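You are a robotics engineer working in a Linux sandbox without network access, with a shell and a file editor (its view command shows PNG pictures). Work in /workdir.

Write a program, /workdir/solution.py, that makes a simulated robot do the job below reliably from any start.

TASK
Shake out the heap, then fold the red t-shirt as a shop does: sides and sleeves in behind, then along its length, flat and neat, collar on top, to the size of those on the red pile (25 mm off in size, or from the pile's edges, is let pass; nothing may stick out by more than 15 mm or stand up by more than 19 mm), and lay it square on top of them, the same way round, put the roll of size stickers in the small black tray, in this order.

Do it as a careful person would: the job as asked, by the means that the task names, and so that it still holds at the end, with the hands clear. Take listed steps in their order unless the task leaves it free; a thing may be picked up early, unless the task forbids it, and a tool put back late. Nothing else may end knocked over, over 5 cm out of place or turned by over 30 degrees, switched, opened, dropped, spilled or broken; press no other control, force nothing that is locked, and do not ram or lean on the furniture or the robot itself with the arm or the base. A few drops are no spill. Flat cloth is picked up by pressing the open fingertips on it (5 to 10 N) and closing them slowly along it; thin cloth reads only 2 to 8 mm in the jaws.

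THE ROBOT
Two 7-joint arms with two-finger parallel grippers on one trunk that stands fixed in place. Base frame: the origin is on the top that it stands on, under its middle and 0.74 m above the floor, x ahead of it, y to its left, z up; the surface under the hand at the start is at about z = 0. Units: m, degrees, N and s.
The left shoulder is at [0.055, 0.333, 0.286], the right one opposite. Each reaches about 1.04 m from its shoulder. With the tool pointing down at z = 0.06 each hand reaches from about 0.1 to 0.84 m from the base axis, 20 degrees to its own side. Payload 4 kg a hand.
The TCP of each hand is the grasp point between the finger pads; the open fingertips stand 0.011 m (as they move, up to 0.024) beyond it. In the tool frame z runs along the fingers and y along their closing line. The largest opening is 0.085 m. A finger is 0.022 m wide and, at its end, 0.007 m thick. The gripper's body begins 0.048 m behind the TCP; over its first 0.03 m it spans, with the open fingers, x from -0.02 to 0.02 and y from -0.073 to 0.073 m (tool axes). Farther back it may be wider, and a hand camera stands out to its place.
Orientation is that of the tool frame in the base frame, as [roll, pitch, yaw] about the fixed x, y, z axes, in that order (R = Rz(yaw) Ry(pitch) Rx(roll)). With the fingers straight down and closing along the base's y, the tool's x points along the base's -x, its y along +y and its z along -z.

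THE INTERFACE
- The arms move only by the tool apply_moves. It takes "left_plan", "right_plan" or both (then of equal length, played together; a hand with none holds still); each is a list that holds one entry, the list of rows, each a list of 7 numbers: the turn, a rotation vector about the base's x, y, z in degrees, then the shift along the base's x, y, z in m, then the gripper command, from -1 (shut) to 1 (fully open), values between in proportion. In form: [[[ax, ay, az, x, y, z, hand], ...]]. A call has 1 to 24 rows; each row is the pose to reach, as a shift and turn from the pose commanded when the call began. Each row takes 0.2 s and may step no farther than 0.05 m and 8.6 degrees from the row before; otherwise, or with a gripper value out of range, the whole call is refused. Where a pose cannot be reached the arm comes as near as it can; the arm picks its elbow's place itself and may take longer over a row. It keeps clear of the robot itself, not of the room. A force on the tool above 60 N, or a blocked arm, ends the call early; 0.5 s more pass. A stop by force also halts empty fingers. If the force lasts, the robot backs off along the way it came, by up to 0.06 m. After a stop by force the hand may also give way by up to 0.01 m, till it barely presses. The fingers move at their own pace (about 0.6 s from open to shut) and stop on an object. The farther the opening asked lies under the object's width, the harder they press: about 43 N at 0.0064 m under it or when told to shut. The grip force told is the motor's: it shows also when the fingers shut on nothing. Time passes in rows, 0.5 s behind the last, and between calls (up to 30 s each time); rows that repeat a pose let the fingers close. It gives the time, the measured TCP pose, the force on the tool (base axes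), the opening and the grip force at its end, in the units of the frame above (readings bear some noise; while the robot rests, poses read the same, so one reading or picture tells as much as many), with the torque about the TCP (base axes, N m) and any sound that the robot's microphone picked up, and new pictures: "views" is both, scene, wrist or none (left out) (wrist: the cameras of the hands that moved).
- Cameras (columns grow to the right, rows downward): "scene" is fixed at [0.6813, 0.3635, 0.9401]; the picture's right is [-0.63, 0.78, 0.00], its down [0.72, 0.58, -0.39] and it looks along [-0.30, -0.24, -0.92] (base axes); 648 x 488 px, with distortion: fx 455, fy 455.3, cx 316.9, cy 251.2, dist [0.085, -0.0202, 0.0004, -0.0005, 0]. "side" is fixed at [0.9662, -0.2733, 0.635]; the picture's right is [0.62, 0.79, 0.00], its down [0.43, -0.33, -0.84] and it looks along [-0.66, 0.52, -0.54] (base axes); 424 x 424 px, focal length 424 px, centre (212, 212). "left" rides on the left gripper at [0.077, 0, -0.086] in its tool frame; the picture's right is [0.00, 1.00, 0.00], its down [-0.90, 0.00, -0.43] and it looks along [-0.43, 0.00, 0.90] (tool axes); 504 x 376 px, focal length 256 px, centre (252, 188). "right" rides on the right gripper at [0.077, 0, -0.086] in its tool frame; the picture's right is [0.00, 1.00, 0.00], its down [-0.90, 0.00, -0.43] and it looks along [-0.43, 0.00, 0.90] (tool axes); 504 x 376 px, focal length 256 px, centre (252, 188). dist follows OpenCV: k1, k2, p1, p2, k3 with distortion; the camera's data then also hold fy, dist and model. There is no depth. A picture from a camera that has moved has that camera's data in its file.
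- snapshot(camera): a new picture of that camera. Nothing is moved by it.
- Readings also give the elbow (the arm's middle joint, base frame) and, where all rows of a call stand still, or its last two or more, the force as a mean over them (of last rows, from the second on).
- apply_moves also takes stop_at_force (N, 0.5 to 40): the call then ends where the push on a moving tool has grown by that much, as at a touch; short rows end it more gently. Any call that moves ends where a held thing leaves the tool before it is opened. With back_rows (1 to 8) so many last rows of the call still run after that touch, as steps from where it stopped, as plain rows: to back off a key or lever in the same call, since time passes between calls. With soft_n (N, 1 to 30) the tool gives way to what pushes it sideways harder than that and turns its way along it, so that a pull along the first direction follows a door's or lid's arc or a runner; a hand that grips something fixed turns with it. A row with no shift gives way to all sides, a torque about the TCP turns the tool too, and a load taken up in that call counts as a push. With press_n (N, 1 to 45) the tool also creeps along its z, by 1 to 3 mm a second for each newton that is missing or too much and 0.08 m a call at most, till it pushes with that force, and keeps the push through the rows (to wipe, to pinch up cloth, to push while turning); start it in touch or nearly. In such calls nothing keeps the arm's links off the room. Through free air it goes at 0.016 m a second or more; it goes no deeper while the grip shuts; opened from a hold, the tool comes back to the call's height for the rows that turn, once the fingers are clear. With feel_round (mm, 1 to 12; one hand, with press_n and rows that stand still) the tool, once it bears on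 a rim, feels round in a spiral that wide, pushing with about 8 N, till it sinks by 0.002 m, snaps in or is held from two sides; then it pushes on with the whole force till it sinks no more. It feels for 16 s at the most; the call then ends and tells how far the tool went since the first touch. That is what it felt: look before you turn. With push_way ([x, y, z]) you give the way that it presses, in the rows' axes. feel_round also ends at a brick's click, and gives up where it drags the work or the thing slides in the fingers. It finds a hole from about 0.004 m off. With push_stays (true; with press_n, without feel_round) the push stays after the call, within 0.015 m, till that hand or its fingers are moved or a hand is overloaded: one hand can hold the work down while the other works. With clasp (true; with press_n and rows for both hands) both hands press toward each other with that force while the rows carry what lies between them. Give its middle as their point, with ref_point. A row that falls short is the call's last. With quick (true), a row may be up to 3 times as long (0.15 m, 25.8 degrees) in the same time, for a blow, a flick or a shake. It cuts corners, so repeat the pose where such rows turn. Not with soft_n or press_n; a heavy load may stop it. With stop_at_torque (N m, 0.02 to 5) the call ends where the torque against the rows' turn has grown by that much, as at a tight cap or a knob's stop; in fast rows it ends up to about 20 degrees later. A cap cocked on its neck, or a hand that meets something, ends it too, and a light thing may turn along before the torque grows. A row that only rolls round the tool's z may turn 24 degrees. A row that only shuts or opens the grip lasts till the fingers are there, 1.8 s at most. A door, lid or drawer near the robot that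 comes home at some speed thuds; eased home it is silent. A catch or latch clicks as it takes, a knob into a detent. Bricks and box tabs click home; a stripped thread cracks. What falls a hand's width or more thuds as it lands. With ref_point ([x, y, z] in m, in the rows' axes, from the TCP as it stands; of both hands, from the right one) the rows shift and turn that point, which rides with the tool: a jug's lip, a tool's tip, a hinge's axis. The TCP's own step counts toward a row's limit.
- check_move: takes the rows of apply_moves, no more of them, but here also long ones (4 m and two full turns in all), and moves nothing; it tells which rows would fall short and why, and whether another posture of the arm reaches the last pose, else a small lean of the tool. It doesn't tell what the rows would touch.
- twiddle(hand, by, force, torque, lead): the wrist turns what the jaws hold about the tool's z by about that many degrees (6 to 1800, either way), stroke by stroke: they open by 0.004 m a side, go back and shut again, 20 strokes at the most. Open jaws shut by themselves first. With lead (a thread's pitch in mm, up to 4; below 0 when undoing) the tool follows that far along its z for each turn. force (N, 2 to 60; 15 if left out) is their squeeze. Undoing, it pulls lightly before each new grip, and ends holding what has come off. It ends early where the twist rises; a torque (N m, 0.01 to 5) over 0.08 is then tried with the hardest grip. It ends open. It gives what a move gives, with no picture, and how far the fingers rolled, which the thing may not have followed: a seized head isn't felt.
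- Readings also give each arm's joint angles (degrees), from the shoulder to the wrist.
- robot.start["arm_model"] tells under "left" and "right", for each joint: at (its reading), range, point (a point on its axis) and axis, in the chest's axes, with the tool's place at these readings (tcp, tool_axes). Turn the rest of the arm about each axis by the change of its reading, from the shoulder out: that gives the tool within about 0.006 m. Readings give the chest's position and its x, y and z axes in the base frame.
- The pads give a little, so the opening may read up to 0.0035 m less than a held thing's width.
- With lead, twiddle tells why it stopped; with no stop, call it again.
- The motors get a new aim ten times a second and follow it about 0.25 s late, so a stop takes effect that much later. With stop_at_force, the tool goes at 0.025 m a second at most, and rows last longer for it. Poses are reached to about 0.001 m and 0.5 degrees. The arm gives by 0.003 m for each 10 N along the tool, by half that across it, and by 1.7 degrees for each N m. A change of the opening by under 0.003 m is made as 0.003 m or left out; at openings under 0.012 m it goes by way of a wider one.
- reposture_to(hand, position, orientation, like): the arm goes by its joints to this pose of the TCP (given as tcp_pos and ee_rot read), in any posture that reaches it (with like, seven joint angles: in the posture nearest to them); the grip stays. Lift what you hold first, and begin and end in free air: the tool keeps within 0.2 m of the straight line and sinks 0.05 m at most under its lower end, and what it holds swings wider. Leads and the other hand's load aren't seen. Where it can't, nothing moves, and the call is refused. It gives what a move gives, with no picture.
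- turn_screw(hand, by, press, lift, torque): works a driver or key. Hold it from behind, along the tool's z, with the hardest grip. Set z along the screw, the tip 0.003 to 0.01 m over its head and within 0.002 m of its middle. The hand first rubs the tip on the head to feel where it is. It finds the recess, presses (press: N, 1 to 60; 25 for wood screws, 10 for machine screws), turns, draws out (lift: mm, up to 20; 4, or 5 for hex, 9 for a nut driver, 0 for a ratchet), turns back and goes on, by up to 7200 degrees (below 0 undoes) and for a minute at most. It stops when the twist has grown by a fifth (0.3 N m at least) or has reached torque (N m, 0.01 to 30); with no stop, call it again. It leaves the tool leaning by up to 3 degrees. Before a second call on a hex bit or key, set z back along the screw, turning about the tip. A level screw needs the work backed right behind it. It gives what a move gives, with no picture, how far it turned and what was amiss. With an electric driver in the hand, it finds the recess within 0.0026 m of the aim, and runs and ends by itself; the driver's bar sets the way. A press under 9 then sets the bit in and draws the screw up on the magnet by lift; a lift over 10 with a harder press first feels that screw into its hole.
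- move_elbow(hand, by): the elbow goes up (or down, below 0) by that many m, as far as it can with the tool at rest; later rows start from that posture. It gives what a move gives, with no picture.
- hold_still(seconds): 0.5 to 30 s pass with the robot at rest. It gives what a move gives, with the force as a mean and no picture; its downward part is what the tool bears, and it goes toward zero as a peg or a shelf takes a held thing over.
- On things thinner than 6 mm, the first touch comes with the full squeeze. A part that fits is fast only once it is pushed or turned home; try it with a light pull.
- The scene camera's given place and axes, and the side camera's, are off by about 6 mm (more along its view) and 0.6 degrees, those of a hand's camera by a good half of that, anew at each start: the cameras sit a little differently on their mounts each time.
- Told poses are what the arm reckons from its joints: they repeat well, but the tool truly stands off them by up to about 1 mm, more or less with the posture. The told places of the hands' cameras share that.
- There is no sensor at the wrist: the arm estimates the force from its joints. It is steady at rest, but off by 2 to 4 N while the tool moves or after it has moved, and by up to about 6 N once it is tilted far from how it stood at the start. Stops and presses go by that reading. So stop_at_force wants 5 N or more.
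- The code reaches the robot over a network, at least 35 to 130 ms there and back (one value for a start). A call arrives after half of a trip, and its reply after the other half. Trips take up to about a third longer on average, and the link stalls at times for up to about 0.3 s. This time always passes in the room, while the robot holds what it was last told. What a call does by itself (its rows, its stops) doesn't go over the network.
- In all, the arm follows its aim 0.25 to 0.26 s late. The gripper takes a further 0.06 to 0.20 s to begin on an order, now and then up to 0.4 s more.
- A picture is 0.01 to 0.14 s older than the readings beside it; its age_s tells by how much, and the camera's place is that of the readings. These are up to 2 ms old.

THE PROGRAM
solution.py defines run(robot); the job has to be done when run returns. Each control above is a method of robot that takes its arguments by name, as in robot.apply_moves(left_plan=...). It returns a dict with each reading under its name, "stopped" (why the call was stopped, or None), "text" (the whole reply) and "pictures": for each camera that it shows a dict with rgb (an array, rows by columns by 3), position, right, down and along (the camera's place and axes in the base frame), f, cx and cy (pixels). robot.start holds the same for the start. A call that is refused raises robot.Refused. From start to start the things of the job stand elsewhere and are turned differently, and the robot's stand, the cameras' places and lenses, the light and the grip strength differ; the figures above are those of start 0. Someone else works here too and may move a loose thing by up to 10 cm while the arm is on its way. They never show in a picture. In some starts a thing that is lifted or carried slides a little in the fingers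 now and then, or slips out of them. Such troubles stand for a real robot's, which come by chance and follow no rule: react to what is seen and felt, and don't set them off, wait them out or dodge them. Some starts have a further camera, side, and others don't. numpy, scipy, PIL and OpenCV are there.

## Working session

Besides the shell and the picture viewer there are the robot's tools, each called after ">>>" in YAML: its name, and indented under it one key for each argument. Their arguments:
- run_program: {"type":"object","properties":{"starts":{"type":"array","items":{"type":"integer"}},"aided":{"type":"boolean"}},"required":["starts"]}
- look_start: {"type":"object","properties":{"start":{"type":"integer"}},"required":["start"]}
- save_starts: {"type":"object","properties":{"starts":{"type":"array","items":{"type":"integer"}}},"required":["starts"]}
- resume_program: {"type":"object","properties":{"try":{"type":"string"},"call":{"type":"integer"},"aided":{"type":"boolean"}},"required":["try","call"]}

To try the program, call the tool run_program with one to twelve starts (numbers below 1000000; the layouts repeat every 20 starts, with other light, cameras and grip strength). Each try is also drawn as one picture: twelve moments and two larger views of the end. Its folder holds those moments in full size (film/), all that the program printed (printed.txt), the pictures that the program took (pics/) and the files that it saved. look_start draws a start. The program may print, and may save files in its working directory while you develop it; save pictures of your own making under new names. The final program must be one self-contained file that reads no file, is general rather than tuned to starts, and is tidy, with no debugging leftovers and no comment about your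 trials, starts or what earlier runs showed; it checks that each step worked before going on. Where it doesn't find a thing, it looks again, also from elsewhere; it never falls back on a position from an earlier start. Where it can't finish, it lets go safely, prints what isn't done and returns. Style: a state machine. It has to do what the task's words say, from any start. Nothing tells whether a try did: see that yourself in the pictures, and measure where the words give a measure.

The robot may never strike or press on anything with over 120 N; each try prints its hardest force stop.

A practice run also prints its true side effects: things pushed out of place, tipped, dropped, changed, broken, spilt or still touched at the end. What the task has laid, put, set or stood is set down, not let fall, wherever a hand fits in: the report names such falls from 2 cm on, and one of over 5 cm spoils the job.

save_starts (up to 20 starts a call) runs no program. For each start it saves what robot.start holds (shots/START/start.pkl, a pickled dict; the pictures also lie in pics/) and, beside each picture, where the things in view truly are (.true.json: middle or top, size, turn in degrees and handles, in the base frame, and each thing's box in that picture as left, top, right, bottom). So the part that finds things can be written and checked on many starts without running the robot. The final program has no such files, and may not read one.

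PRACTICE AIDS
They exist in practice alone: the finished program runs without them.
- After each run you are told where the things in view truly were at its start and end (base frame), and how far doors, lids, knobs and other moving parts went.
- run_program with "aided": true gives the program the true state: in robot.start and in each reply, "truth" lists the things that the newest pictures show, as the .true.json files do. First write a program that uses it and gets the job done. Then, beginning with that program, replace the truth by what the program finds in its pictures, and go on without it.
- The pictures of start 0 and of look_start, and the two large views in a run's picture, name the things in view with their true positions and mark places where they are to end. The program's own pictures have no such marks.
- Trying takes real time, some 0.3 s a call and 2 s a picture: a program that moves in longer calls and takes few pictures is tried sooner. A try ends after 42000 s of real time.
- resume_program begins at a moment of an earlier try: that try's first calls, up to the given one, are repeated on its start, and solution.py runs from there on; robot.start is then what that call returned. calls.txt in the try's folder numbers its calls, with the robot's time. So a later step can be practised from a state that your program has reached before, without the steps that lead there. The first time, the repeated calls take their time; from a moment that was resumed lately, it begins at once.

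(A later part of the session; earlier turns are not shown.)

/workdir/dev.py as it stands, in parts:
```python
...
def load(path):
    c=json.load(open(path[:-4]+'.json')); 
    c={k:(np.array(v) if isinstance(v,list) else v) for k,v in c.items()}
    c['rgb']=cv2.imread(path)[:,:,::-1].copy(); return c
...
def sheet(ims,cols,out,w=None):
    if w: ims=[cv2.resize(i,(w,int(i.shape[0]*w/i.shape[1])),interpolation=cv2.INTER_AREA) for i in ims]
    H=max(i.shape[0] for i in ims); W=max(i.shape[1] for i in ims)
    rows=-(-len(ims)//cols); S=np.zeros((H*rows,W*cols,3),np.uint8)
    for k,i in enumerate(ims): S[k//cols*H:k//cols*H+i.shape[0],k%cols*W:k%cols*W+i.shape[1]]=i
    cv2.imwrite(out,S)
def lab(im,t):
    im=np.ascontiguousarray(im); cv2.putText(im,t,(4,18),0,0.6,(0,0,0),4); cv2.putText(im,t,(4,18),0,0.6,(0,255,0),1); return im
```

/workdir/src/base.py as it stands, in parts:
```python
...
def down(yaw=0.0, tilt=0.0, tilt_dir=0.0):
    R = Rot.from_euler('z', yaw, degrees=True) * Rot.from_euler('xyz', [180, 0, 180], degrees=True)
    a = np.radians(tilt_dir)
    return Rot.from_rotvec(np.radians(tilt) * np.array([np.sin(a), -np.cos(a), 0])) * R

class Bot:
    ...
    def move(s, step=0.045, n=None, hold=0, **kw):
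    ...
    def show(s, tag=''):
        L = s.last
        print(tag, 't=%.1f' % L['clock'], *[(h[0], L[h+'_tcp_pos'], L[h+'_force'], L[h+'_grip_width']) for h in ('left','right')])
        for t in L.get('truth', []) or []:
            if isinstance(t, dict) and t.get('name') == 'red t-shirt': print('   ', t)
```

View /workdir/pics/a.png

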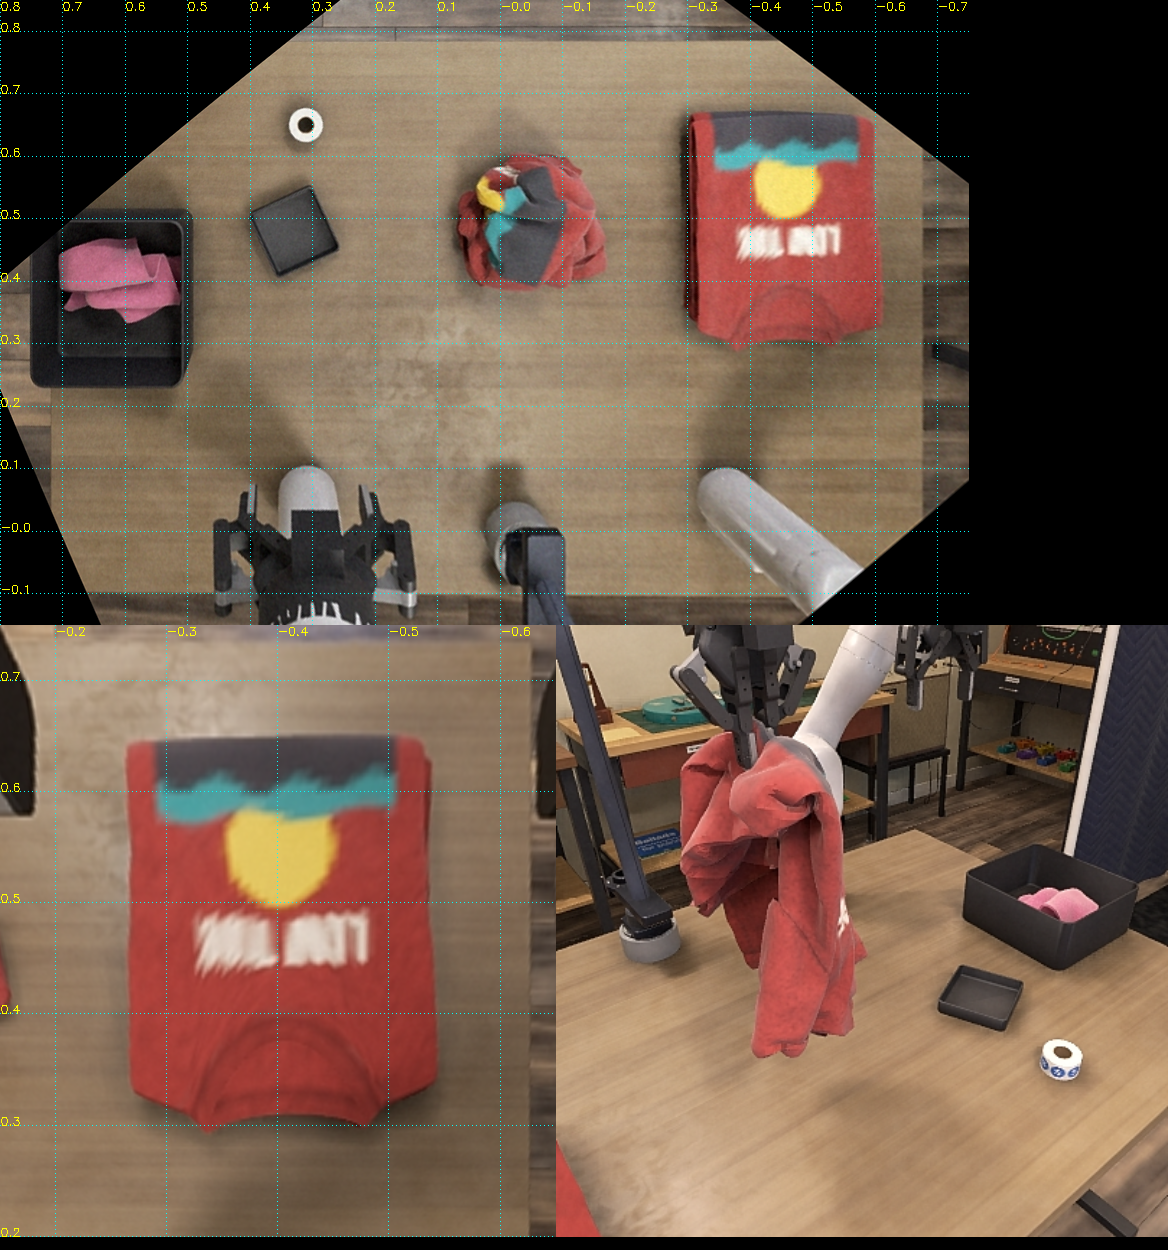

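```bash
cd /workdir; cat > kin.py <<'E'
import numpy as np, pickle
from scipy.spatial.transform import Rotation as Rot
S=pickle.load(open('/workdir/shots/0/start.pkl','rb'))
def rodr(a,t):
    K=np.array([[0,-a[2],a[1]],[a[2],0,-a[0]],[-a[1],a[0],0]]); return np.eye(3)+np.sin(t)*K+(1-np.cos(t))*K@K
class Arm:
    def __init__(s,h,S=S):
        m=S['arm_model'][h]; s.at=np.radians(m['at']); s.rng=np.radians(m['range']); c=np.array(S['chest position'])
        s.P=np.array(m['point'])+c; s.A=np.array(m['axis']); s.A/=np.linalg.norm(s.A,axis=1)[:,None]
        s.tcp=np.array(m['tcp'])+c; s.R0=Rot.from_matrix(np.array(m['tool_axes']).T).as_matrix()
    def fk(s,q):
        R=np.eye(3); t=np.zeros(3); P=[];A=[]
        for i in range(7):
            P.append(R@s.P[i]+t); A.append(R@s.A[i])
            Q=rodr(s.A[i],q[i]-s.at[i]); t=t+R@(s.P[i]-Q@s.P[i]); R=R@Q
        return R@s.tcp+t,R@s.R0,np.array(P),np.array(A)
    def ik(s,p,R,q,it=30,up=0.05):
        q=q.copy()
        for k in range(it):
            x,Q,P,A=s.fk(q); e=np.r_[p-x,0.3*Rot.from_matrix(R@Q.T).as_rotvec()]
            J=np.vstack([np.cross(A,x-P).T,0.3*A.T]); Ji=J.T@np.linalg.inv(J@J.T+1e-4*np.eye(6))
            mid=s.rng.mean(1); half=(s.rng[:,1]-s.rng[:,0])/2; u=(q-mid)/half
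            g=-0.1*u**7; g[:3]+=up*np.cross(A[:3],P[3]-P[:3])[:,2]
            dq=Ji@e+(np.eye(7)-Ji@J)@g*(k<it-8)
            q=np.clip(q+dq*min(1,0.2/(abs(dq).max()+1e-9)),s.rng[:,0],s.rng[:,1])
        x,Q,P,A=s.fk(q)
        return q,np.linalg.norm(p-x),np.degrees(Rot.from_matrix(R@Q.T).magnitude())
    def path(s,poses,q=None,verbose=True):
        q=s.at.copy() if q is None else q
        for p,R in poses:
            p=np.array(p,float); x,Q,_,_=s.fk(q); Q=Rot.from_matrix(Q); w=(R*Q.inv()).as_rotvec(); worst=(0,0)
            n=int(max(np.linalg.norm(p-x)/0.05,np.linalg.norm(w)/0.15))+1
            for i in range(1,n+1):
                q,e,a=s.ik(x+(p-x)*i/n,(Rot.from_rotvec(w*i/n)*Q).as_matrix(),q,it=14); worst=max(worst,(e,a))
            if verbose: print(np.round(p,2),'err %.3f %.1f worst %.3f'%(e,a,worst[0]),np.round(np.degrees(q)),'elbow',np.round(s.fk(q)[2][3],2))
        return q
E
python3 - <<'E'
from kin import *
exec(open('src/base.py').read())
r=Arm('right'); l=Arm('left')
r.path([([0.3,-0.4,0.45],down()),([0.49,0,0.08],down()),([0.41,-0.11,0.02],down(40)),([0.42,-0.03,0.4],down(40,20,40)),([0.42,0,0.95],down(40,90,40)),([0.42,0,1.05],down(40,110,40))])
l.path([([0.35,0.35,0.45],down()),([0.45,0.5,0.5],down(-90,30,-90)),([0.45,0.5,0.55],down(-90,65,-90))])
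l.path([([0.35,0.35,0.45],down()),([0.45,0.5,0.5],down(0,30,-90)),([0.45,0.5,0.55],down(0,90,-90)),])
l.path([([0.35,0.35,0.45],down()),([0.3,0.5,0.5],down(-60,30,-60)),([0.25,0.5,0.55],down(-65,65,-65))])
E
```

```text
[ 0.3  -0.4   0.45] err 0.000 1.9 worst 0.000 [ 51. -16.  46.  89.  12. 102. 175.] elbow [-0.01 -0.42  0.69]
[0.49 0.   0.08] err 0.000 0.0 worst 0.000 [ 44.  45.  12.  84. -10.  52. 151.] elbow [ 0.28 -0.13  0.58]
[ 0.41 -0.11  0.02] err 0.000 0.0 worst 0.000 [ 17.  43. -22. 112.  30.  31. 160.] elbow [ 0.33 -0.26  0.6 ]
[ 0.42 -0.03  0.4 ] err 0.000 0.0 worst 0.000 [-16.  22. -81.  84.  30.  74. 155.] elbow [ 0.21 -0.38  0.68]
[0.42 0.   0.95] err 0.000 0.0 worst 0.000 [ -22.   14. -115.   40.   64.   61.  157.] elbow [ 0.14 -0.38  0.7 ]
[0.42 0.   1.05] err 0.000 0.0 worst 0.000 [ -18.   14. -109.   41.   75.   41.  149.] elbow [ 0.15 -0.37  0.7 ]
[0.35 0.35 0.45] err 0.000 0.0 worst 0.000 [ -72.   28. -113.   81.   28.  108.  146.] elbow [0.11 0.52 0.66]
[0.45 0.5  0.5 ] err 0.187 88.8 worst 0.192 [ -40.   50. -146.    2.   76.  117.  175.] elbow [0.3  0.55 0.56]
[0.45 0.5  0.55] err 0.147 69.8 worst 0.147 [ -47.   62. -174.    2.   67.  117.  175.] elbow [0.3  0.61 0.48]
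[0.35 0.35 0.45] err 0.000 0.0 worst 0.000 [ -72.   28. -113.   81.   28.  108.  146.] elbow [0.11 0.52 0.66]
[0.45 0.5  0.5 ] err 0.062 11.5 worst 0.062 [-58.  45. -87.  32.  22. 117. 174.] elbow [0.21 0.58 0.59]
[0.45 0.5  0.55] err 0.000 0.0 worst 0.026 [ -69.   75. -115.   47.   -4.  108.  151.] elbow [0.19 0.71 0.4 ]
[0.35 0.35 0.45] err 0.000 0.0 worst 0.000 [ -72.   28. -113.   81.   28.  108.  146.] elbow [0.11 0.52 0.66]
[0.3 0.5 0.5] err 0.097 23.3 worst 0.097 [ -73.   63. -162.   68.   46.  117.  175.] elbow [0.15 0.69 0.48]
[0.25 0.5  0.55] err 0.025 11.4 worst 0.025 [ -77.   79. -175.   76.   39.  117.  175.] elbow [0.14 0.74 0.37]
```

```bash
cd /workdir; python3 - <<'E'
from kin import *
exec(open('src/base.py').read())
r=Arm('right'); l=Arm('left')
l.path([([0.4,0.4,0.4],down(90)),([0.45,0.5,0.4],down(90,50,-90)),([0.45,0.5,0.5],down(90,105,-90))])
l.path([([0.4,0.4,0.4],down(90)),([0.55,0.5,0.4],down(90,50,-90)),([0.5,0.45,0.45],down(90,100,-90))])
l.path([([0.4,0.4,0.4],down(90)),([0.45,0.45,0.4],down(100,50,-80)),([0.4,0.45,0.5],down(100,105,-80))])
r.path([([0.41,-0.11,0.2],down(-70)),([0.41,-0.11,0.02],down(-140)),([0.42,-0.03,0.4],down(-140,20,40)),([0.42,0,0.95],down(-140,90,40)),([0.42,0,1.05],down(-140,110,40))])
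E
cat > src/e2.py <<'E'
def run(robot):
    b = Bot(robot)
    t0=time.time()
    T=[t for t in robot.start['truth'] if t['name']=='red t-shirt'][0]
    key={0.4209:0,0.3857:1,0.4433:2,0.3607:3}[round(robot.start['left_tcp_pos'][0],4)]
    p=np.array([T['own_corners'][2],T['own_corners'][0],T['neck'],T['own_corners'][3]][key])
    c=np.array(T['centre']); d=c-p; d[2]=0; p=p+0.012*d/np.linalg.norm(d)
    yaw=[-40,-90,0,-50][key]
    b.move(left=([0.4,0.4,0.4],down(90)), right=([p[0],p[1],0.2],down(yaw)), views='wrist', quick=True, step=0.09); b.show('a')
    b.move(left=([0.5,0.47,0.45],down(90,100,-90)),right=([p[0],p[1],0.028],down(yaw))); b.show('b')
    b.move(right=(None,None,1),n=4,press_n=7); b.show('press')
    b.move(right=(None,None,-1),n=8,hold=1,press_n=7,views='wrist'); b.show('closed'); print(b.last['text'])
    print(time.time()-t0)
    b.move(right=([0.42,-0.03,0.4],down(yaw,20,40))); b.show('up')
    b.move(right=([0.42,-0.03,0.98],down(yaw,90,40)),left=(None,None), views='both'); b.show('up'); print(b.last['text'])
    robot.snapshot(camera='side')
    print(time.time()-t0)
E
cat src/base.py src/e2.py > solution.py
```

```text
[0.4 0.4 0.4] err 0.000 0.0 worst 0.000 [-67.  13. -69.  83.  12.  92.  89.] elbow [0.09 0.41 0.7 ]
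[0.45 0.5  0.4 ] err 0.000 0.0 worst 0.000 [-70.  49. -63.  57.  -7. 110. 101.] elbow [0.16 0.63 0.57]
[0.45 0.5  0.5 ] err 0.000 0.0 worst 0.000 [-76.  73. -81.  63. -35. 104.  86.] elbow [0.15 0.72 0.41]
[0.4 0.4 0.4] err 0.000 0.0 worst 0.000 [-67.  13. -69.  83.  12.  92.  89.] elbow [0.09 0.41 0.7 ]
[0.55 0.5  0.4 ] err 0.010 1.8 worst 0.010 [-51.  58. -60.  29.  -2. 117.  94.] elbow [0.27 0.61 0.51]
[0.5  0.45 0.45] err 0.000 0.0 worst 0.000 [-70.  74. -77.  64. -30.  99.  92.] elbow [0.19 0.71 0.41]
[0.4 0.4 0.4] err 0.000 0.0 worst 0.000 [-67.  13. -69.  83.  12.  92.  89.] elbow [0.09 0.41 0.7 ]
[0.45 0.45 0.4 ] err 0.000 0.0 worst 0.000 [-78.  41. -65.  74. -13.  94.  97.] elbow [0.11 0.6  0.61]
[0.4  0.45 0.5 ] err 0.000 0.0 worst 0.000 [-91.  63. -75.  89. -43.  92. 103.] elbow [0.04 0.7  0.48]
[ 0.41 -0.11  0.2 ] err 0.000 0.0 worst 0.000 [ 34.  21.   3. 102.  -1.  57.  79.] elbow [ 0.19 -0.25  0.68]
[ 0.41 -0.11  0.02] err 0.000 0.0 worst 0.000 [ 42.  40.  15. 113. -20.  29.  27.] elbow [ 0.27 -0.15  0.61]
[ 0.42 -0.03  0.4 ] err 0.000 0.0 worst 0.000 [60.  6. 23. 86. -4. 68.  4.] elbow [ 0.09 -0.29  0.7 ]
[0.42 0.   0.95] err 0.000 0.0 worst 0.000 [65. -3. 15. 42. 12. 51. -7.] elbow [ 0.06 -0.35  0.71]
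[0.42 0.   1.05] err 0.000 0.0 worst 0.000 [64. -2. 16. 42. 13. 30. -9.] elbow [ 0.06 -0.34  0.71]
```

>>> run_program:
  starts: [0,3,16,8]
  aided: true

```text
start 0: the program ran to its end; ended at 16 s after 7 calls; force stops 0; side effects: band tee is still touched; picture: runs/003_start0/film.png
truly, at the start (base frame, m): red t-shirt middle [0.494, -0.005, 0.041], its own corners (two of the hem, then the upper outer ends) [[0.399, -0.018, 0.009], [0.502, 0.017, 0.001], [0.408, -0.112, 0.008], [0.419, 0.059, 0.001]], the middle of its top edge [0.6, -0.039, 0.004], 12% lying open; roll of size stickers middle [0.647, 0.333, 0.014], turned 79.0 degrees; band tray top [0.481, 0.351, 0.004], turned 115.0 degrees; small black tray middle [0.481, 0.351, 0.013], turned 115.0 degrees; pink face towel middle [0.41, 0.616, 0.033], its own corners [[0.42, 0.584, 0.007], [0.365, 0.708, 0.027], [0.468, 0.6, 0.007], [0.384, 0.518, 0.043]], 18% lying open; towel basket middle [0.395, 0.62, 0.05], turned 90.0 degrees
truly, at the end (base frame, m): red t-shirt middle [0.462, -0.026, 0.603], its own corners (two of the hem, then the upper outer ends) [[0.467, 0.049, 0.277], [0.488, -0.068, 0.501], [0.439, -0.016, 0.978], [0.544, -0.069, 0.324]], the middle of its top edge [0.382, -0.034, 0.624], 8% lying open; roll of size stickers middle [0.647, 0.333, 0.014], turned 79.0 degrees; band tray top [0.481, 0.351, 0.004], turned 115.0 degrees
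ue: [-0.52, 0.34, 0.35]
left_grip_width: 0.0852
left_gripper_force: 0.0
left_joint angles: [-67.4, 68.1, -62.5, 59.6, -40.4, 107.6, 98.4]
left_elbow: [0.2009, 0.6922, 0.4479]
right_tcp_pos: [0.4173, -0.1005, 0.0298]
right_ee_rot: [179.1, 0.6, 140.1]
right_force: [1.4, 0.4, 7.3]
right_mean force: [1.97, 1.51, 8.47]
right_wrist_torque: [-0.1, 0.05, 0.07]
right_grip_width: 0.0044
right_gripper_force: 42.9
right_joint angles: [32.3, 39.0, -0.7, 111.6, 1.5, 28.4, 105.9]
right_elbow: [0.287, -0.193, 0.6129]
right joints allow a turn about the tool's z of: [350.0, -130.0]
chest position: [-0.0001, 0.0, 0.2859]
chest axes: [[1.0, 0.0, 0.0001], [0.0, 1.0, 0.0], [-0.0001, 0.0, 1.0]]
191.7709767818451
up t=12.8 ('l', [0.5002, 0.4706, 0.4498], [-1.3, -2.7, -2.3], 0.0852) ('r', [0.4183, -0.0314, 0.3971], [0.8, 0.4, -2.5], 0.0044)
    {'name': 'red t-shirt', 'centre': [0.443, -0.012, 0.099], 'corners': [[0.535, 0.083, 0.001], [0.36, 0.036, 0.043], [0.369, -0.092, 0.064], [0.54, -0.096, 0.008]], 'top_z': 0.398, 'own_corners': [[0.385, -0.013, 0.005], [0.492, -0.014, 0.001], [0.424, -0.029, 0.376], [0.416, 0.06, 0.001]], 'lies_open': 0.11, 'neck': [0.47, -0.098, 0.037]}
up t=16.0 ('l', [0.5002, 0.4705, 0.4499], [-1.5, -2.7, -2.3], 0.0852) ('r', [0.4204, -0.0298, 0.9788], [0.6, 0.3, -4.5], 0.004)
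    {'name': 'red t-shirt', 'centre': [0.465, -0.026, 0.603], 'corners': [[0.484, 0.066, 0.299], [0.354, -0.004, 0.694], [0.472, -0.112, 0.431], [0.561, -0.073, 0.343]], 'top_z': 0.989, 'own_corners': [[0.492, 0.049, 0.278], [0.483, -0.073, 0.5], [0.439, -0.016, 0.978], [0.549, -0.073, 0.324]], 'lies_open': 0.07, 'neck': [0.381, -0.028, 0.624]}
clock: 16.0
left_tcp_pos: [0.5002, 0.4705, 0.4499]
left_ee_rot: [-2.8, -80.2, 92.9]
left_force: [-1.5, -2.7, -2.3]
left_wrist_torque: [-0.51, 0.33, 0.36]
left_grip_width: 0.0852
left_gripper_force: 0.1
left_joint angles: [-67.4, 68.1, -62.5, 59.6, -40.4, 107.6, 98.4]
left_elbow: [0.2009, 0.6922, 0.4479]
right_tcp_pos: [0.4204, -0.0298, 0.9788]
right_ee_rot: [90.1, 9.9, 129.8]
right_force: [0.6, 0.3, -4.5]
right_wrist_torque: [0.19, -0.15, -0.18]
right_grip_width: 0.004
right_gripper_force: 42.6
right_joint angles: [36.3, 0.5, -3.1, 29.3, -0.4, 60.3, 100.1]
right_elbow: [0.0659, -0.3319, 0.7068]
left joints allow a turn about the tool's z of: [140.0, -280.0]
right joints allow a turn about the tool's z of: [270.0, -70.0]
chest position: [-0.0001, 0.0, 0.2859]
chest axes: [[1.0, 0.0, 0.0], [0.0, 1.0, 0.0], [0.0, 0.0, 1.0]]
353.33161878585815

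start 3: the program ran to its end; ended at 14 s after 7 calls; force stops 0; side effects: none; picture: runs/003_start3/film.png
truly, at the start (base frame, m): red t-shirt middle [0.494, -0.005, 0.041], its own corners (two of the hem, then the upper outer ends) [[0.399, -0.018, 0.009], [0.502, 0.017, 0.001], [0.408, -0.112, 0.008], [0.419, 0.059, 0.001]], the middle of its top edge [0.6, -0.039, 0.004], 12% lying open; roll of size stickers middle [0.642, 0.337, 0.014], turned 95.0 degrees; band tray top [0.505, 0.343, 0.004], turned 108.0 degrees; small black tray middle [0.505, 0.343, 0.013], turned 108.0 degrees; pink face towel middle [0.41, 0.616, 0.033], its own corners [[0.42, 0.584, 0.007], [0.365, 0.708, 0.027], [0.468, 0.6, 0.007], [0.384, 0.518, 0.043]], 18% lying open; towel basket middle [0.395, 0.62, 0.05], turned 90.0 degrees
truly, at the end (base frame, m): red t-shirt middle [0.494, -0.005, 0.041], its own corners (two of the hem, then the upper outer ends) [[0.399, -0.018, 0.009], [0.502, 0.017, 0.001], [0.408, -0.112, 0.008], [0.419, 0.059, 0.001]], the middle of its top edge [0.6, -0.039, 0.004], 12% lying open; roll of size stickers middle [0.642, 0.337, 0.014], turned 95.0 degrees; band tray top [0.505, 0.343, 0.004], turned 108.0 degrees; small black tray middle [0.505, 0.343, 0.013], turned 108.0 degrees; pink face towel middle [0.41, 0.616, 0.033], its own corners [[0.42, 0.584, 0.007], [0.365, 0.708, 0.027], [0.468, 0.6, 0.007], [0.384, 0.518, 0.043]], 18% lying open; towel basket middle [0.395, 0.62, 0.05], turned 90.0 degrees
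]
left_wrist_torque: [0.11, -0.23, 0.03]
left_grip_width: 0.0852
left_gripper_force: 0.0
left_joint angles: [41.1, 49.8, 126.7, 90.0, -43.9, 117.3, -175.3]
left_elbow: [0.3149, 0.1281, 0.553]
right_tcp_pos: [0.4108, -0.0163, 0.1582]
right_ee_rot: [179.8, 0.3, 90.0]
right_force: [0.6, -0.8, 0.2]
right_mean force: [0.45, -0.09, 0.19]
right_wrist_torque: [0.09, -0.01, -0.03]
right_grip_width: 0.0
right_gripper_force: 17.9
right_joint angles: [71.5, 36.3, 47.0, 95.8, -29.2, 61.0, 74.5]
right_elbow: [0.147, -0.093, 0.6219]
right joints allow a turn about the tool's z of: [280.0, -180.0]
chest position: [-0.0, -0.0001, 0.2857]
chest axes: [[1.0, 0.0, 0.0], [0.0, 1.0, 0.0], [0.0, 0.0, 1.0]]
23.172364711761475
up t=10.2 ('l', [0.3962, 0.3974, 0.3836], [-1.2, -0.4, 0.8], 0.0852) ('r', [0.4201, -0.0304, 0.4004], [-0.1, 0.1, -0.2], 0.0)
    {'name': 'red t-shirt', 'centre': [0.494, -0.005, 0.041], 'corners': [[0.559, 0.08, 0.058], [0.394, 0.059, 0.008], [0.419, -0.134, 0.009], [0.597, -0.076, 0.009]], 'top_z': 0.131, 'own_corners': [[0.399, -0.018, 0.009], [0.502, 0.017, 0.001], [0.408, -0.112, 0.008], [0.419, 0.059, 0.001]], 'lies_open': 0.12, 'neck': [0.6, -0.039, 0.004]}
up t=13.7 ('l', [0.3961, 0.3975, 0.3836], [-1.2, -0.4, 0.8], 0.0852) ('r', [0.4196, -0.0295, 0.9798], [-3.1, -1.1, 0.0], 0.0)
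    {'name': 'red t-shirt', 'centre': [0.494, -0.005, 0.041], 'corners': [[0.559, 0.08, 0.058], [0.394, 0.059, 0.008], [0.419, -0.134, 0.009], [0.597, -0.076, 0.009]], 'top_z': 0.131, 'own_corners': [[0.399, -0.018, 0.009], [0.502, 0.017, 0.001], [0.408, -0.112, 0.008], [0.419, 0.059, 0.001]], 'lies_open': 0.12, 'neck': [0.6, -0.039, 0.004]}
clock: 13.7
left_tcp_pos: [0.3961, 0.3975, 0.3836]
left_ee_rot: [-179.7, -0.1, -110.3]
left_force: [-1.2, -0.4, 0.8]
left_wrist_torque: [0.07, -0.25, 0.01]
left_grip_width: 0.0852
left_gripper_force: 0.1
left_joint angles: [41.1, 49.8, 126.7, 90.0, -43.9, 117.3, -175.3]
left_elbow: [0.3149, 0.1281, 0.553]
right_tcp_pos: [0.4196, -0.0295, 0.9798]
right_ee_rot: [90.3, -39.8, 129.8]
right_force: [-3.1, -1.1, 0.0]
right_wrist_torque: [-0.16, 0.0, 0.14]
right_grip_width: 0.0
right_gripper_force: 18.4
right_joint angles: [92.2, -0.7, 52.1, 29.6, 0.1, 61.1, 50.7]
right_elbow: [0.0681, -0.33, 0.7071]
left joints allow a turn about the tool's z of: [360.0, 0.0]
right joints allow a turn about the tool's z of: [220.0, -130.0]
chest position: [-0.0, -0.0001, 0.2857]
chest axes: [[1.0, 0.0, 0.0], [0.0, 1.0, 0.0], [0.0, 0.0, 1.0]]
47.81810402870178

start 16: the program ran to its end; ended at 18 s after 7 calls; force stops 0; side effects: band tee is still touched; picture: runs/003_start16/film.png
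truly, at the start (base frame, m): red t-shirt middle [0.494, -0.005, 0.041], its own corners (two of the hem, then the upper outer ends) [[0.399, -0.018, 0.009], [0.502, 0.017, 0.001], [0.408, -0.112, 0.008], [0.419, 0.059, 0.001]], the middle of its top edge [0.6, -0.039, 0.004], 12% lying open; roll of size stickers middle [0.656, 0.321, 0.014], turned 84.0 degrees; band tray top [0.496, 0.363, 0.004], turned 87.0 degrees; small black tray middle [0.496, 0.363, 0.013], turned 87.0 degrees; pink face towel middle [0.41, 0.616, 0.033], its own corners [[0.42, 0.584, 0.007], [0.365, 0.708, 0.027], [0.468, 0.6, 0.007], [0.384, 0.518, 0.043]], 18% lying open; towel basket middle [0.395, 0.62, 0.05], turned 90.0 degrees
truly, at the end (base frame, m): red t-shirt middle [0.43, -0.005, 0.83], its own corners (two of the hem, then the upper outer ends) [[0.387, -0.061, 0.627], [0.441, 0.006, 0.768], [0.482, -0.056, 0.734], [0.5, -0.007, 0.61]], the middle of its top edge [0.48, -0.065, 0.89], 7% lying open; roll of size stickers middle [0.656, 0.321, 0.014], turned 84.0 degrees; band tray top [0.496, 0.363, 0.004], turned 87.0 degrees; pink face towel middle [0.41, 0.616, 0.033], its own corners [[0.42, 0.584, 0.007], [0.365, 0.708, 0.027], [0.468, 0.6, 0.007], [0.384, 0.518, 0.043]], 18% lying open
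_wrist_torque: [0.48, 0.15, 0.12]
left_grip_width: 0.0851
left_gripper_force: 0.0
left_joint angles: [-62.2, 61.6, -43.1, 59.7, -53.2, 116.0, 105.8]
left_elbow: [0.2251, 0.6591, 0.49]
right_tcp_pos: [0.5899, -0.0337, 0.0393]
right_ee_rot: [179.5, 0.5, 179.9]
right_force: [1.7, 2.1, 6.8]
right_mean force: [1.61, 3.55, 8.7]
right_wrist_torque: [-0.09, 0.12, 0.09]
right_grip_width: 0.0085
right_gripper_force: 34.7
right_joint angles: [29.8, 55.0, 1.6, 69.6, -1.9, 54.8, 152.1]
right_elbow: [0.3621, -0.1631, 0.527]
right joints allow a turn about the tool's z of: [360.0, -50.0]
chest position: [0.0001, 0.0001, 0.2859]
chest axes: [[1.0, 0.0, 0.0001], [0.0, 1.0, 0.0], [-0.0001, 0.0, 1.0]]
235.0810079574585
up t=14.0 ('l', [0.4997, 0.4702, 0.4495], [1.0, -0.2, 1.1], 0.0851) ('r', [0.4195, -0.0317, 0.3933], [0.6, 0.4, 0.6], 0.0076)
    {'name': 'red t-shirt', 'centre': [0.383, -0.022, 0.261], 'corners': [[0.468, 0.058, 0.311], [0.279, 0.019, 0.105], [0.332, -0.11, 0.244], [0.48, -0.116, 0.266]], 'top_z': 0.43, 'own_corners': [[0.311, -0.053, 0.102], [0.387, -0.015, 0.209], [0.403, -0.087, 0.16], [0.376, -0.002, 0.012]], 'lies_open': 0.08, 'neck': [0.445, -0.095, 0.288]}
up t=17.7 ('l', [0.4997, 0.4702, 0.4495], [0.9, -0.4, 1.3], 0.0851) ('r', [0.4202, -0.0299, 0.9801], [0.9, 0.5, 2.2], 0.0071)
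    {'name': 'red t-shirt', 'centre': [0.43, -0.005, 0.83], 'corners': [[0.409, 0.085, 0.948], [0.354, -0.033, 0.864], [0.519, -0.096, 0.891], [0.499, 0.039, 0.666]], 'top_z': 0.996, 'own_corners': [[0.385, -0.06, 0.627], [0.441, 0.005, 0.768], [0.483, -0.057, 0.734], [0.495, -0.009, 0.611]], 'lies_open': 0.07, 'neck': [0.481, -0.066, 0.891]}
clock: 17.7
left_tcp_pos: [0.4997, 0.4702, 0.4495]
left_ee_rot: [-1.7, -79.9, 91.3]
left_force: [0.9, -0.4, 1.3]
left_wrist_torque: [0.46, 0.15, 0.11]
left_grip_width: 0.0851
left_gripper_force: 0.0
left_joint angles: [-62.2, 61.6, -43.1, 59.7, -53.2, 116.0, 105.8]
left_elbow: [0.2251, 0.6591, 0.49]
right_tcp_pos: [0.4202, -0.0299, 0.9801]
right_ee_rot: [89.8, 50.2, 129.8]
right_force: [0.9, 0.5, 2.2]
right_wrist_torque: [-0.25, 0.22, -0.29]
right_grip_width: 0.0071
right_gripper_force: 30.4
right_joint angles: [35.3, 0.6, -3.8, 29.1, -1.0, 60.2, 140.7]
right_elbow: [0.0661, -0.332, 0.707]
left joints allow a turn about the tool's z of: [140.0, -280.0]
right joints allow a turn about the tool's z of: [310.0, -30.0]
chest position: [0.0001, 0.0001, 0.2859]
chest axes: [[1.0, 0.0, 0.0], [0.0, 1.0, 0.0], [0.0, 0.0, 1.0]]
451.4204206466675

start 8: the program ran to its end; ended at 17 s after 7 calls; force stops 0; side effects: band tee is still touched; picture: runs/003_start8/film.png
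truly, at the start (base frame, m): red t-shirt middle [0.494, -0.005, 0.041], its own corners (two of the hem, then the upper outer ends) [[0.399, -0.018, 0.009], [0.502, 0.017, 0.001], [0.408, -0.112, 0.008], [0.419, 0.059, 0.001]], the middle of its top edge [0.6, -0.039, 0.004], 12% lying open; roll of size stickers middle [0.695, 0.315, 0.014], turned 81.0 degrees; band tray top [0.489, 0.347, 0.004], turned 81.0 degrees; small black tray middle [0.489, 0.347, 0.013], turned 81.0 degrees; folded red t-shirt middle [0.463, -0.398, 0.029], turned 80.0 degrees
truly, at the end (base frame, m): red t-shirt middle [0.475, -0.032, 0.823], its own corners (two of the hem, then the upper outer ends) [[0.458, -0.024, 0.79], [0.464, -0.065, 0.568], [0.527, -0.011, 0.556], [0.422, 0.002, 0.941]], the middle of its top edge [0.471, 0.009, 0.734], 8% lying open; roll of size stickers middle [0.695, 0.315, 0.014], turned 81.0 degrees; band tray top [0.489, 0.347, 0.004], turned 81.0 degrees
e: [0.11, -0.25, -0.26]
left_grip_width: 0.0852
left_gripper_force: 0.0
left_joint angles: [107.2, -74.2, 101.7, 63.1, -29.0, 102.2, 91.1]
left_elbow: [0.1919, 0.711, 0.406]
right_tcp_pos: [0.4286, 0.0522, 0.0336]
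right_ee_rot: [179.5, 0.1, 130.2]
right_force: [0.9, 1.2, 7.0]
right_mean force: [1.52, 1.96, 8.56]
right_wrist_torque: [0.02, 0.05, -0.04]
right_grip_width: 0.0088
right_gripper_force: 24.6
right_joint angles: [65.5, 51.0, 33.7, 89.6, -34.4, 49.5, 111.1]
right_elbow: [0.2018, -0.0329, 0.548]
right joints allow a turn about the tool's z of: [310.0, -130.0]
chest position: [-0.0001, 0.0001, 0.2857]
chest axes: [[1.0, 0.0, 0.0001], [0.0, 1.0, 0.0], [-0.0001, 0.0, 1.0]]
239.52878761291504
up t=13.2 ('l', [0.4995, 0.4694, 0.4502], [0.7, -1.0, 1.8], 0.0852) ('r', [0.4196, -0.0317, 0.3967], [1.3, 1.1, -1.8], 0.0081)
    {'name': 'red t-shirt', 'centre': [0.457, -0.06, 0.231], 'corners': [[0.465, 0.048, 0.057], [0.353, -0.031, 0.212], [0.462, -0.206, 0.083], [0.53, -0.05, 0.042]], 'top_z': 0.433, 'own_corners': [[0.436, -0.058, 0.208], [0.443, -0.09, 0.011], [0.482, -0.106, 0.004], [0.397, -0.031, 0.339]], 'lies_open': 0.08, 'neck': [0.462, -0.034, 0.118]}
up t=16.5 ('l', [0.4995, 0.4694, 0.4503], [0.4, -1.1, 1.9], 0.0852) ('r', [0.4201, -0.0287, 0.9793], [2.5, 2.5, -2.7], 0.0075)
    {'name': 'red t-shirt', 'centre': [0.475, -0.032, 0.823], 'corners': [[0.476, 0.096, 0.691], [0.373, -0.079, 0.709], [0.526, -0.137, 0.622], [0.537, 0.018, 0.626]], 'top_z': 0.995, 'own_corners': [[0.458, -0.024, 0.789], [0.467, -0.064, 0.568], [0.528, -0.012, 0.556], [0.422, 0.003, 0.941]], 'lies_open': 0.08, 'neck': [0.471, 0.009, 0.733]}
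clock: 16.5
left_tcp_pos: [0.4995, 0.4694, 0.4503]
left_ee_rot: [-1.5, -80.0, 91.5]
left_force: [0.4, -1.1, 1.9]
left_wrist_torque: [0.2, -0.23, -0.2]
left_grip_width: 0.0852
left_gripper_force: 0.1
left_joint angles: [107.2, -74.2, 101.7, 63.0, -29.0, 102.2, 91.1]
left_elbow: [0.1919, 0.711, 0.406]
right_tcp_pos: [0.4201, -0.0287, 0.9793]
right_ee_rot: [90.2, 0.1, 129.5]
right_force: [2.5, 2.5, -2.7]
right_wrist_torque: [0.02, -0.15, -0.19]
right_grip_width: 0.0075
right_gripper_force: 23.7
right_joint angles: [84.1, -0.5, 43.6, 29.8, 1.2, 60.8, 89.9]
right_elbow: [0.0671, -0.33, 0.7072]
left joints allow a turn about the tool's z of: [140.0, -280.0]
right joints allow a turn about the tool's z of: [260.0, -80.0]
chest position: [-0.0001, 0.0001, 0.2857]
chest axes: [[1.0, 0.0, 0.0], [0.0, 1.0, 0.0], [0.0, 0.0, 1.0]]
455.2083258628845
```

```bash
cd /workdir; ls runs/003_start0/pics; python3 - <<'E'
from dev import *
ims=[]
for s in (0,16,8):
    d=f'runs/003_start{s}/pics/'
    fs=sorted(glob.glob(d+'*.png'))
    rs=[f for f in fs if 'right' in f]
    for f in [rs[1],rs[2],[f for f in fs if 'left' in f][-1],[f for f in fs if 'side' in f][-1]]:
        ims.append(lab(cv2.imread(f),f[9:]))
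sheet(ims,4,'pics/a.png')
import pickle
for s in range(20):
    d=pickle.load(open(f'shots/{s}/start.pkl','rb')); print(s,d['left_joint angles'],d['right_joint angles'],np.round(d['pictures']['side']['position'],2))
E
```

```text
000_left.json
000_left.png
000_right.json
000_right.png
000_scene.json
000_scene.png
000_side.json
000_side.png
001_left.json
001_left.png
001_right.json
001_right.png
005_right.json
005_right.png
008_left.json
008_left.png
008_right.json
008_right.png
008_scene.json
008_scene.png
009_side.json
009_side.png
0 [-57.1, 36.3, -100.3, 85.6, 36.3, 99.5, 141.4] [34.8, 16.7, -10.8, 82.2, 3.2, 81.3, 134.3] [ 0.97 -0.27  0.64]
1 [17.1, 12.9, 45.6, 86.0, -9.2, 84.9, -151.4] [47.7, 22.0, 0.2, 75.1, -0.1, 83.0, 132.5] [ 1.23 -0.15  1.02]
2 [1.3, 28.9, 46.7, 78.3, -20.8, 81.5, -135.1] [47.7, 21.6, 1.0, 79.1, -0.4, 79.1, 133.3] [ 1.03 -0.64  0.77]
3 [66.7, 15.9, 96.0, 100.8, -16.0, 81.3, -148.0] [44.9, 19.7, -0.8, 78.8, 0.3, 81.5, 134.3] [ 0.92 -0.36  0.6 ]
4 [-38.3, 27.0, -70.4, 84.0, 25.3, 86.6, 148.5] [4.5, 22.8, -35.5, 86.0, 13.4, 75.5, 138.7] [ 0.88 -0.26  0.74]
5 [16.0, 13.7, 44.0, 91.8, -9.7, 78.5, -150.8] [49.8, 26.6, 0.2, 81.9, -0.1, 71.4, 130.5] [-0.18  0.67  1.07]
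6 [-39.9, 25.5, -63.2, 80.0, 22.6, 87.9, 158.3] [27.1, 13.4, -16.6, 84.1, 3.9, 83.0, 136.2] [0.99 0.88 0.95]
7 [-18.1, 19.5, 23.8, 86.5, -8.0, 75.6, -137.4] [48.0, 21.6, 1.0, 74.2, -0.4, 84.2, 132.9] [ 0.79 -0.36  0.64]
8 [108.0, -25.0, 69.7, 97.4, 23.3, 91.7, 140.3] [32.2, 21.9, -0.8, 74.6, 0.1, 83.5, 147.0] [ 1.14 -0.05  0.62]
9 [20.4, 22.4, 62.3, 85.6, -19.9, 83.8, -137.9] [48.1, 20.2, 2.6, 70.3, -0.9, 89.5, 134.4] [ 0.97 -0.27  0.61]
10 [11.7, 14.1, 34.5, 80.1, -7.9, 88.2, -157.7] [42.9, 17.9, -1.8, 79.0, 0.6, 83.1, 135.3] [ 0.72 -0.51  0.59]
11 [-56.5, 35.4, -97.2, 87.4, 35.3, 96.2, 142.1] [21.9, 22.4, -17.4, 67.5, 6.5, 91.0, 142.1] [1.22 0.58 0.94]
12 [113.5, -41.3, 70.9, 96.7, 39.0, 97.2, 137.6] [22.1, 22.2, -16.4, 71.2, 6.1, 87.4, 142.4] [0.09 0.5  0.86]
13 [117.0, -47.5, 66.5, 97.9, 43.6, 101.4, 130.8] [36.3, 16.8, -7.6, 88.3, 2.2, 75.0, 135.8] [ 0.94 -0.45  1.1 ]
14 [-42.5, 25.5, -71.3, 86.2, 24.2, 85.5, 150.9] [3.1, 22.6, -36.9, 86.4, 13.8, 75.6, 138.7] [0.74 0.51 0.77]
15 [108.7, -17.7, 78.7, 98.3, 17.3, 85.5, 148.0] [14.2, 21.6, -24.3, 79.0, 8.8, 81.3, 141.6] [1.07 0.82 0.84]
16 [-36.5, 16.1, -51.3, 88.7, 12.7, 81.2, 164.5] [41.5, 14.6, -0.1, 79.9, 0.0, 85.5, 138.4] [1.25 0.03 1.04]
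17 [25.3, 20.5, 64.2, 82.7, -18.4, 88.1, -142.1] [48.9, 26.8, -1.4, 81.7, 0.7, 71.6, 129.6] [1.   0.56 0.76]
18 [3.6, 23.1, 41.5, 87.5, -15.6, 75.3, -140.3] [47.6, 21.0, 1.0, 71.6, -0.4, 87.4, 133.3] [1.27 0.08 1.5 ]
19 [-5.8, 4.1, 25.0, 94.4, -1.8, 81.9, -148.9] [49.2, 21.5, 2.7, 68.1, -1.1, 90.4, 133.3] [ 1.04 -0.47  0.92]
```

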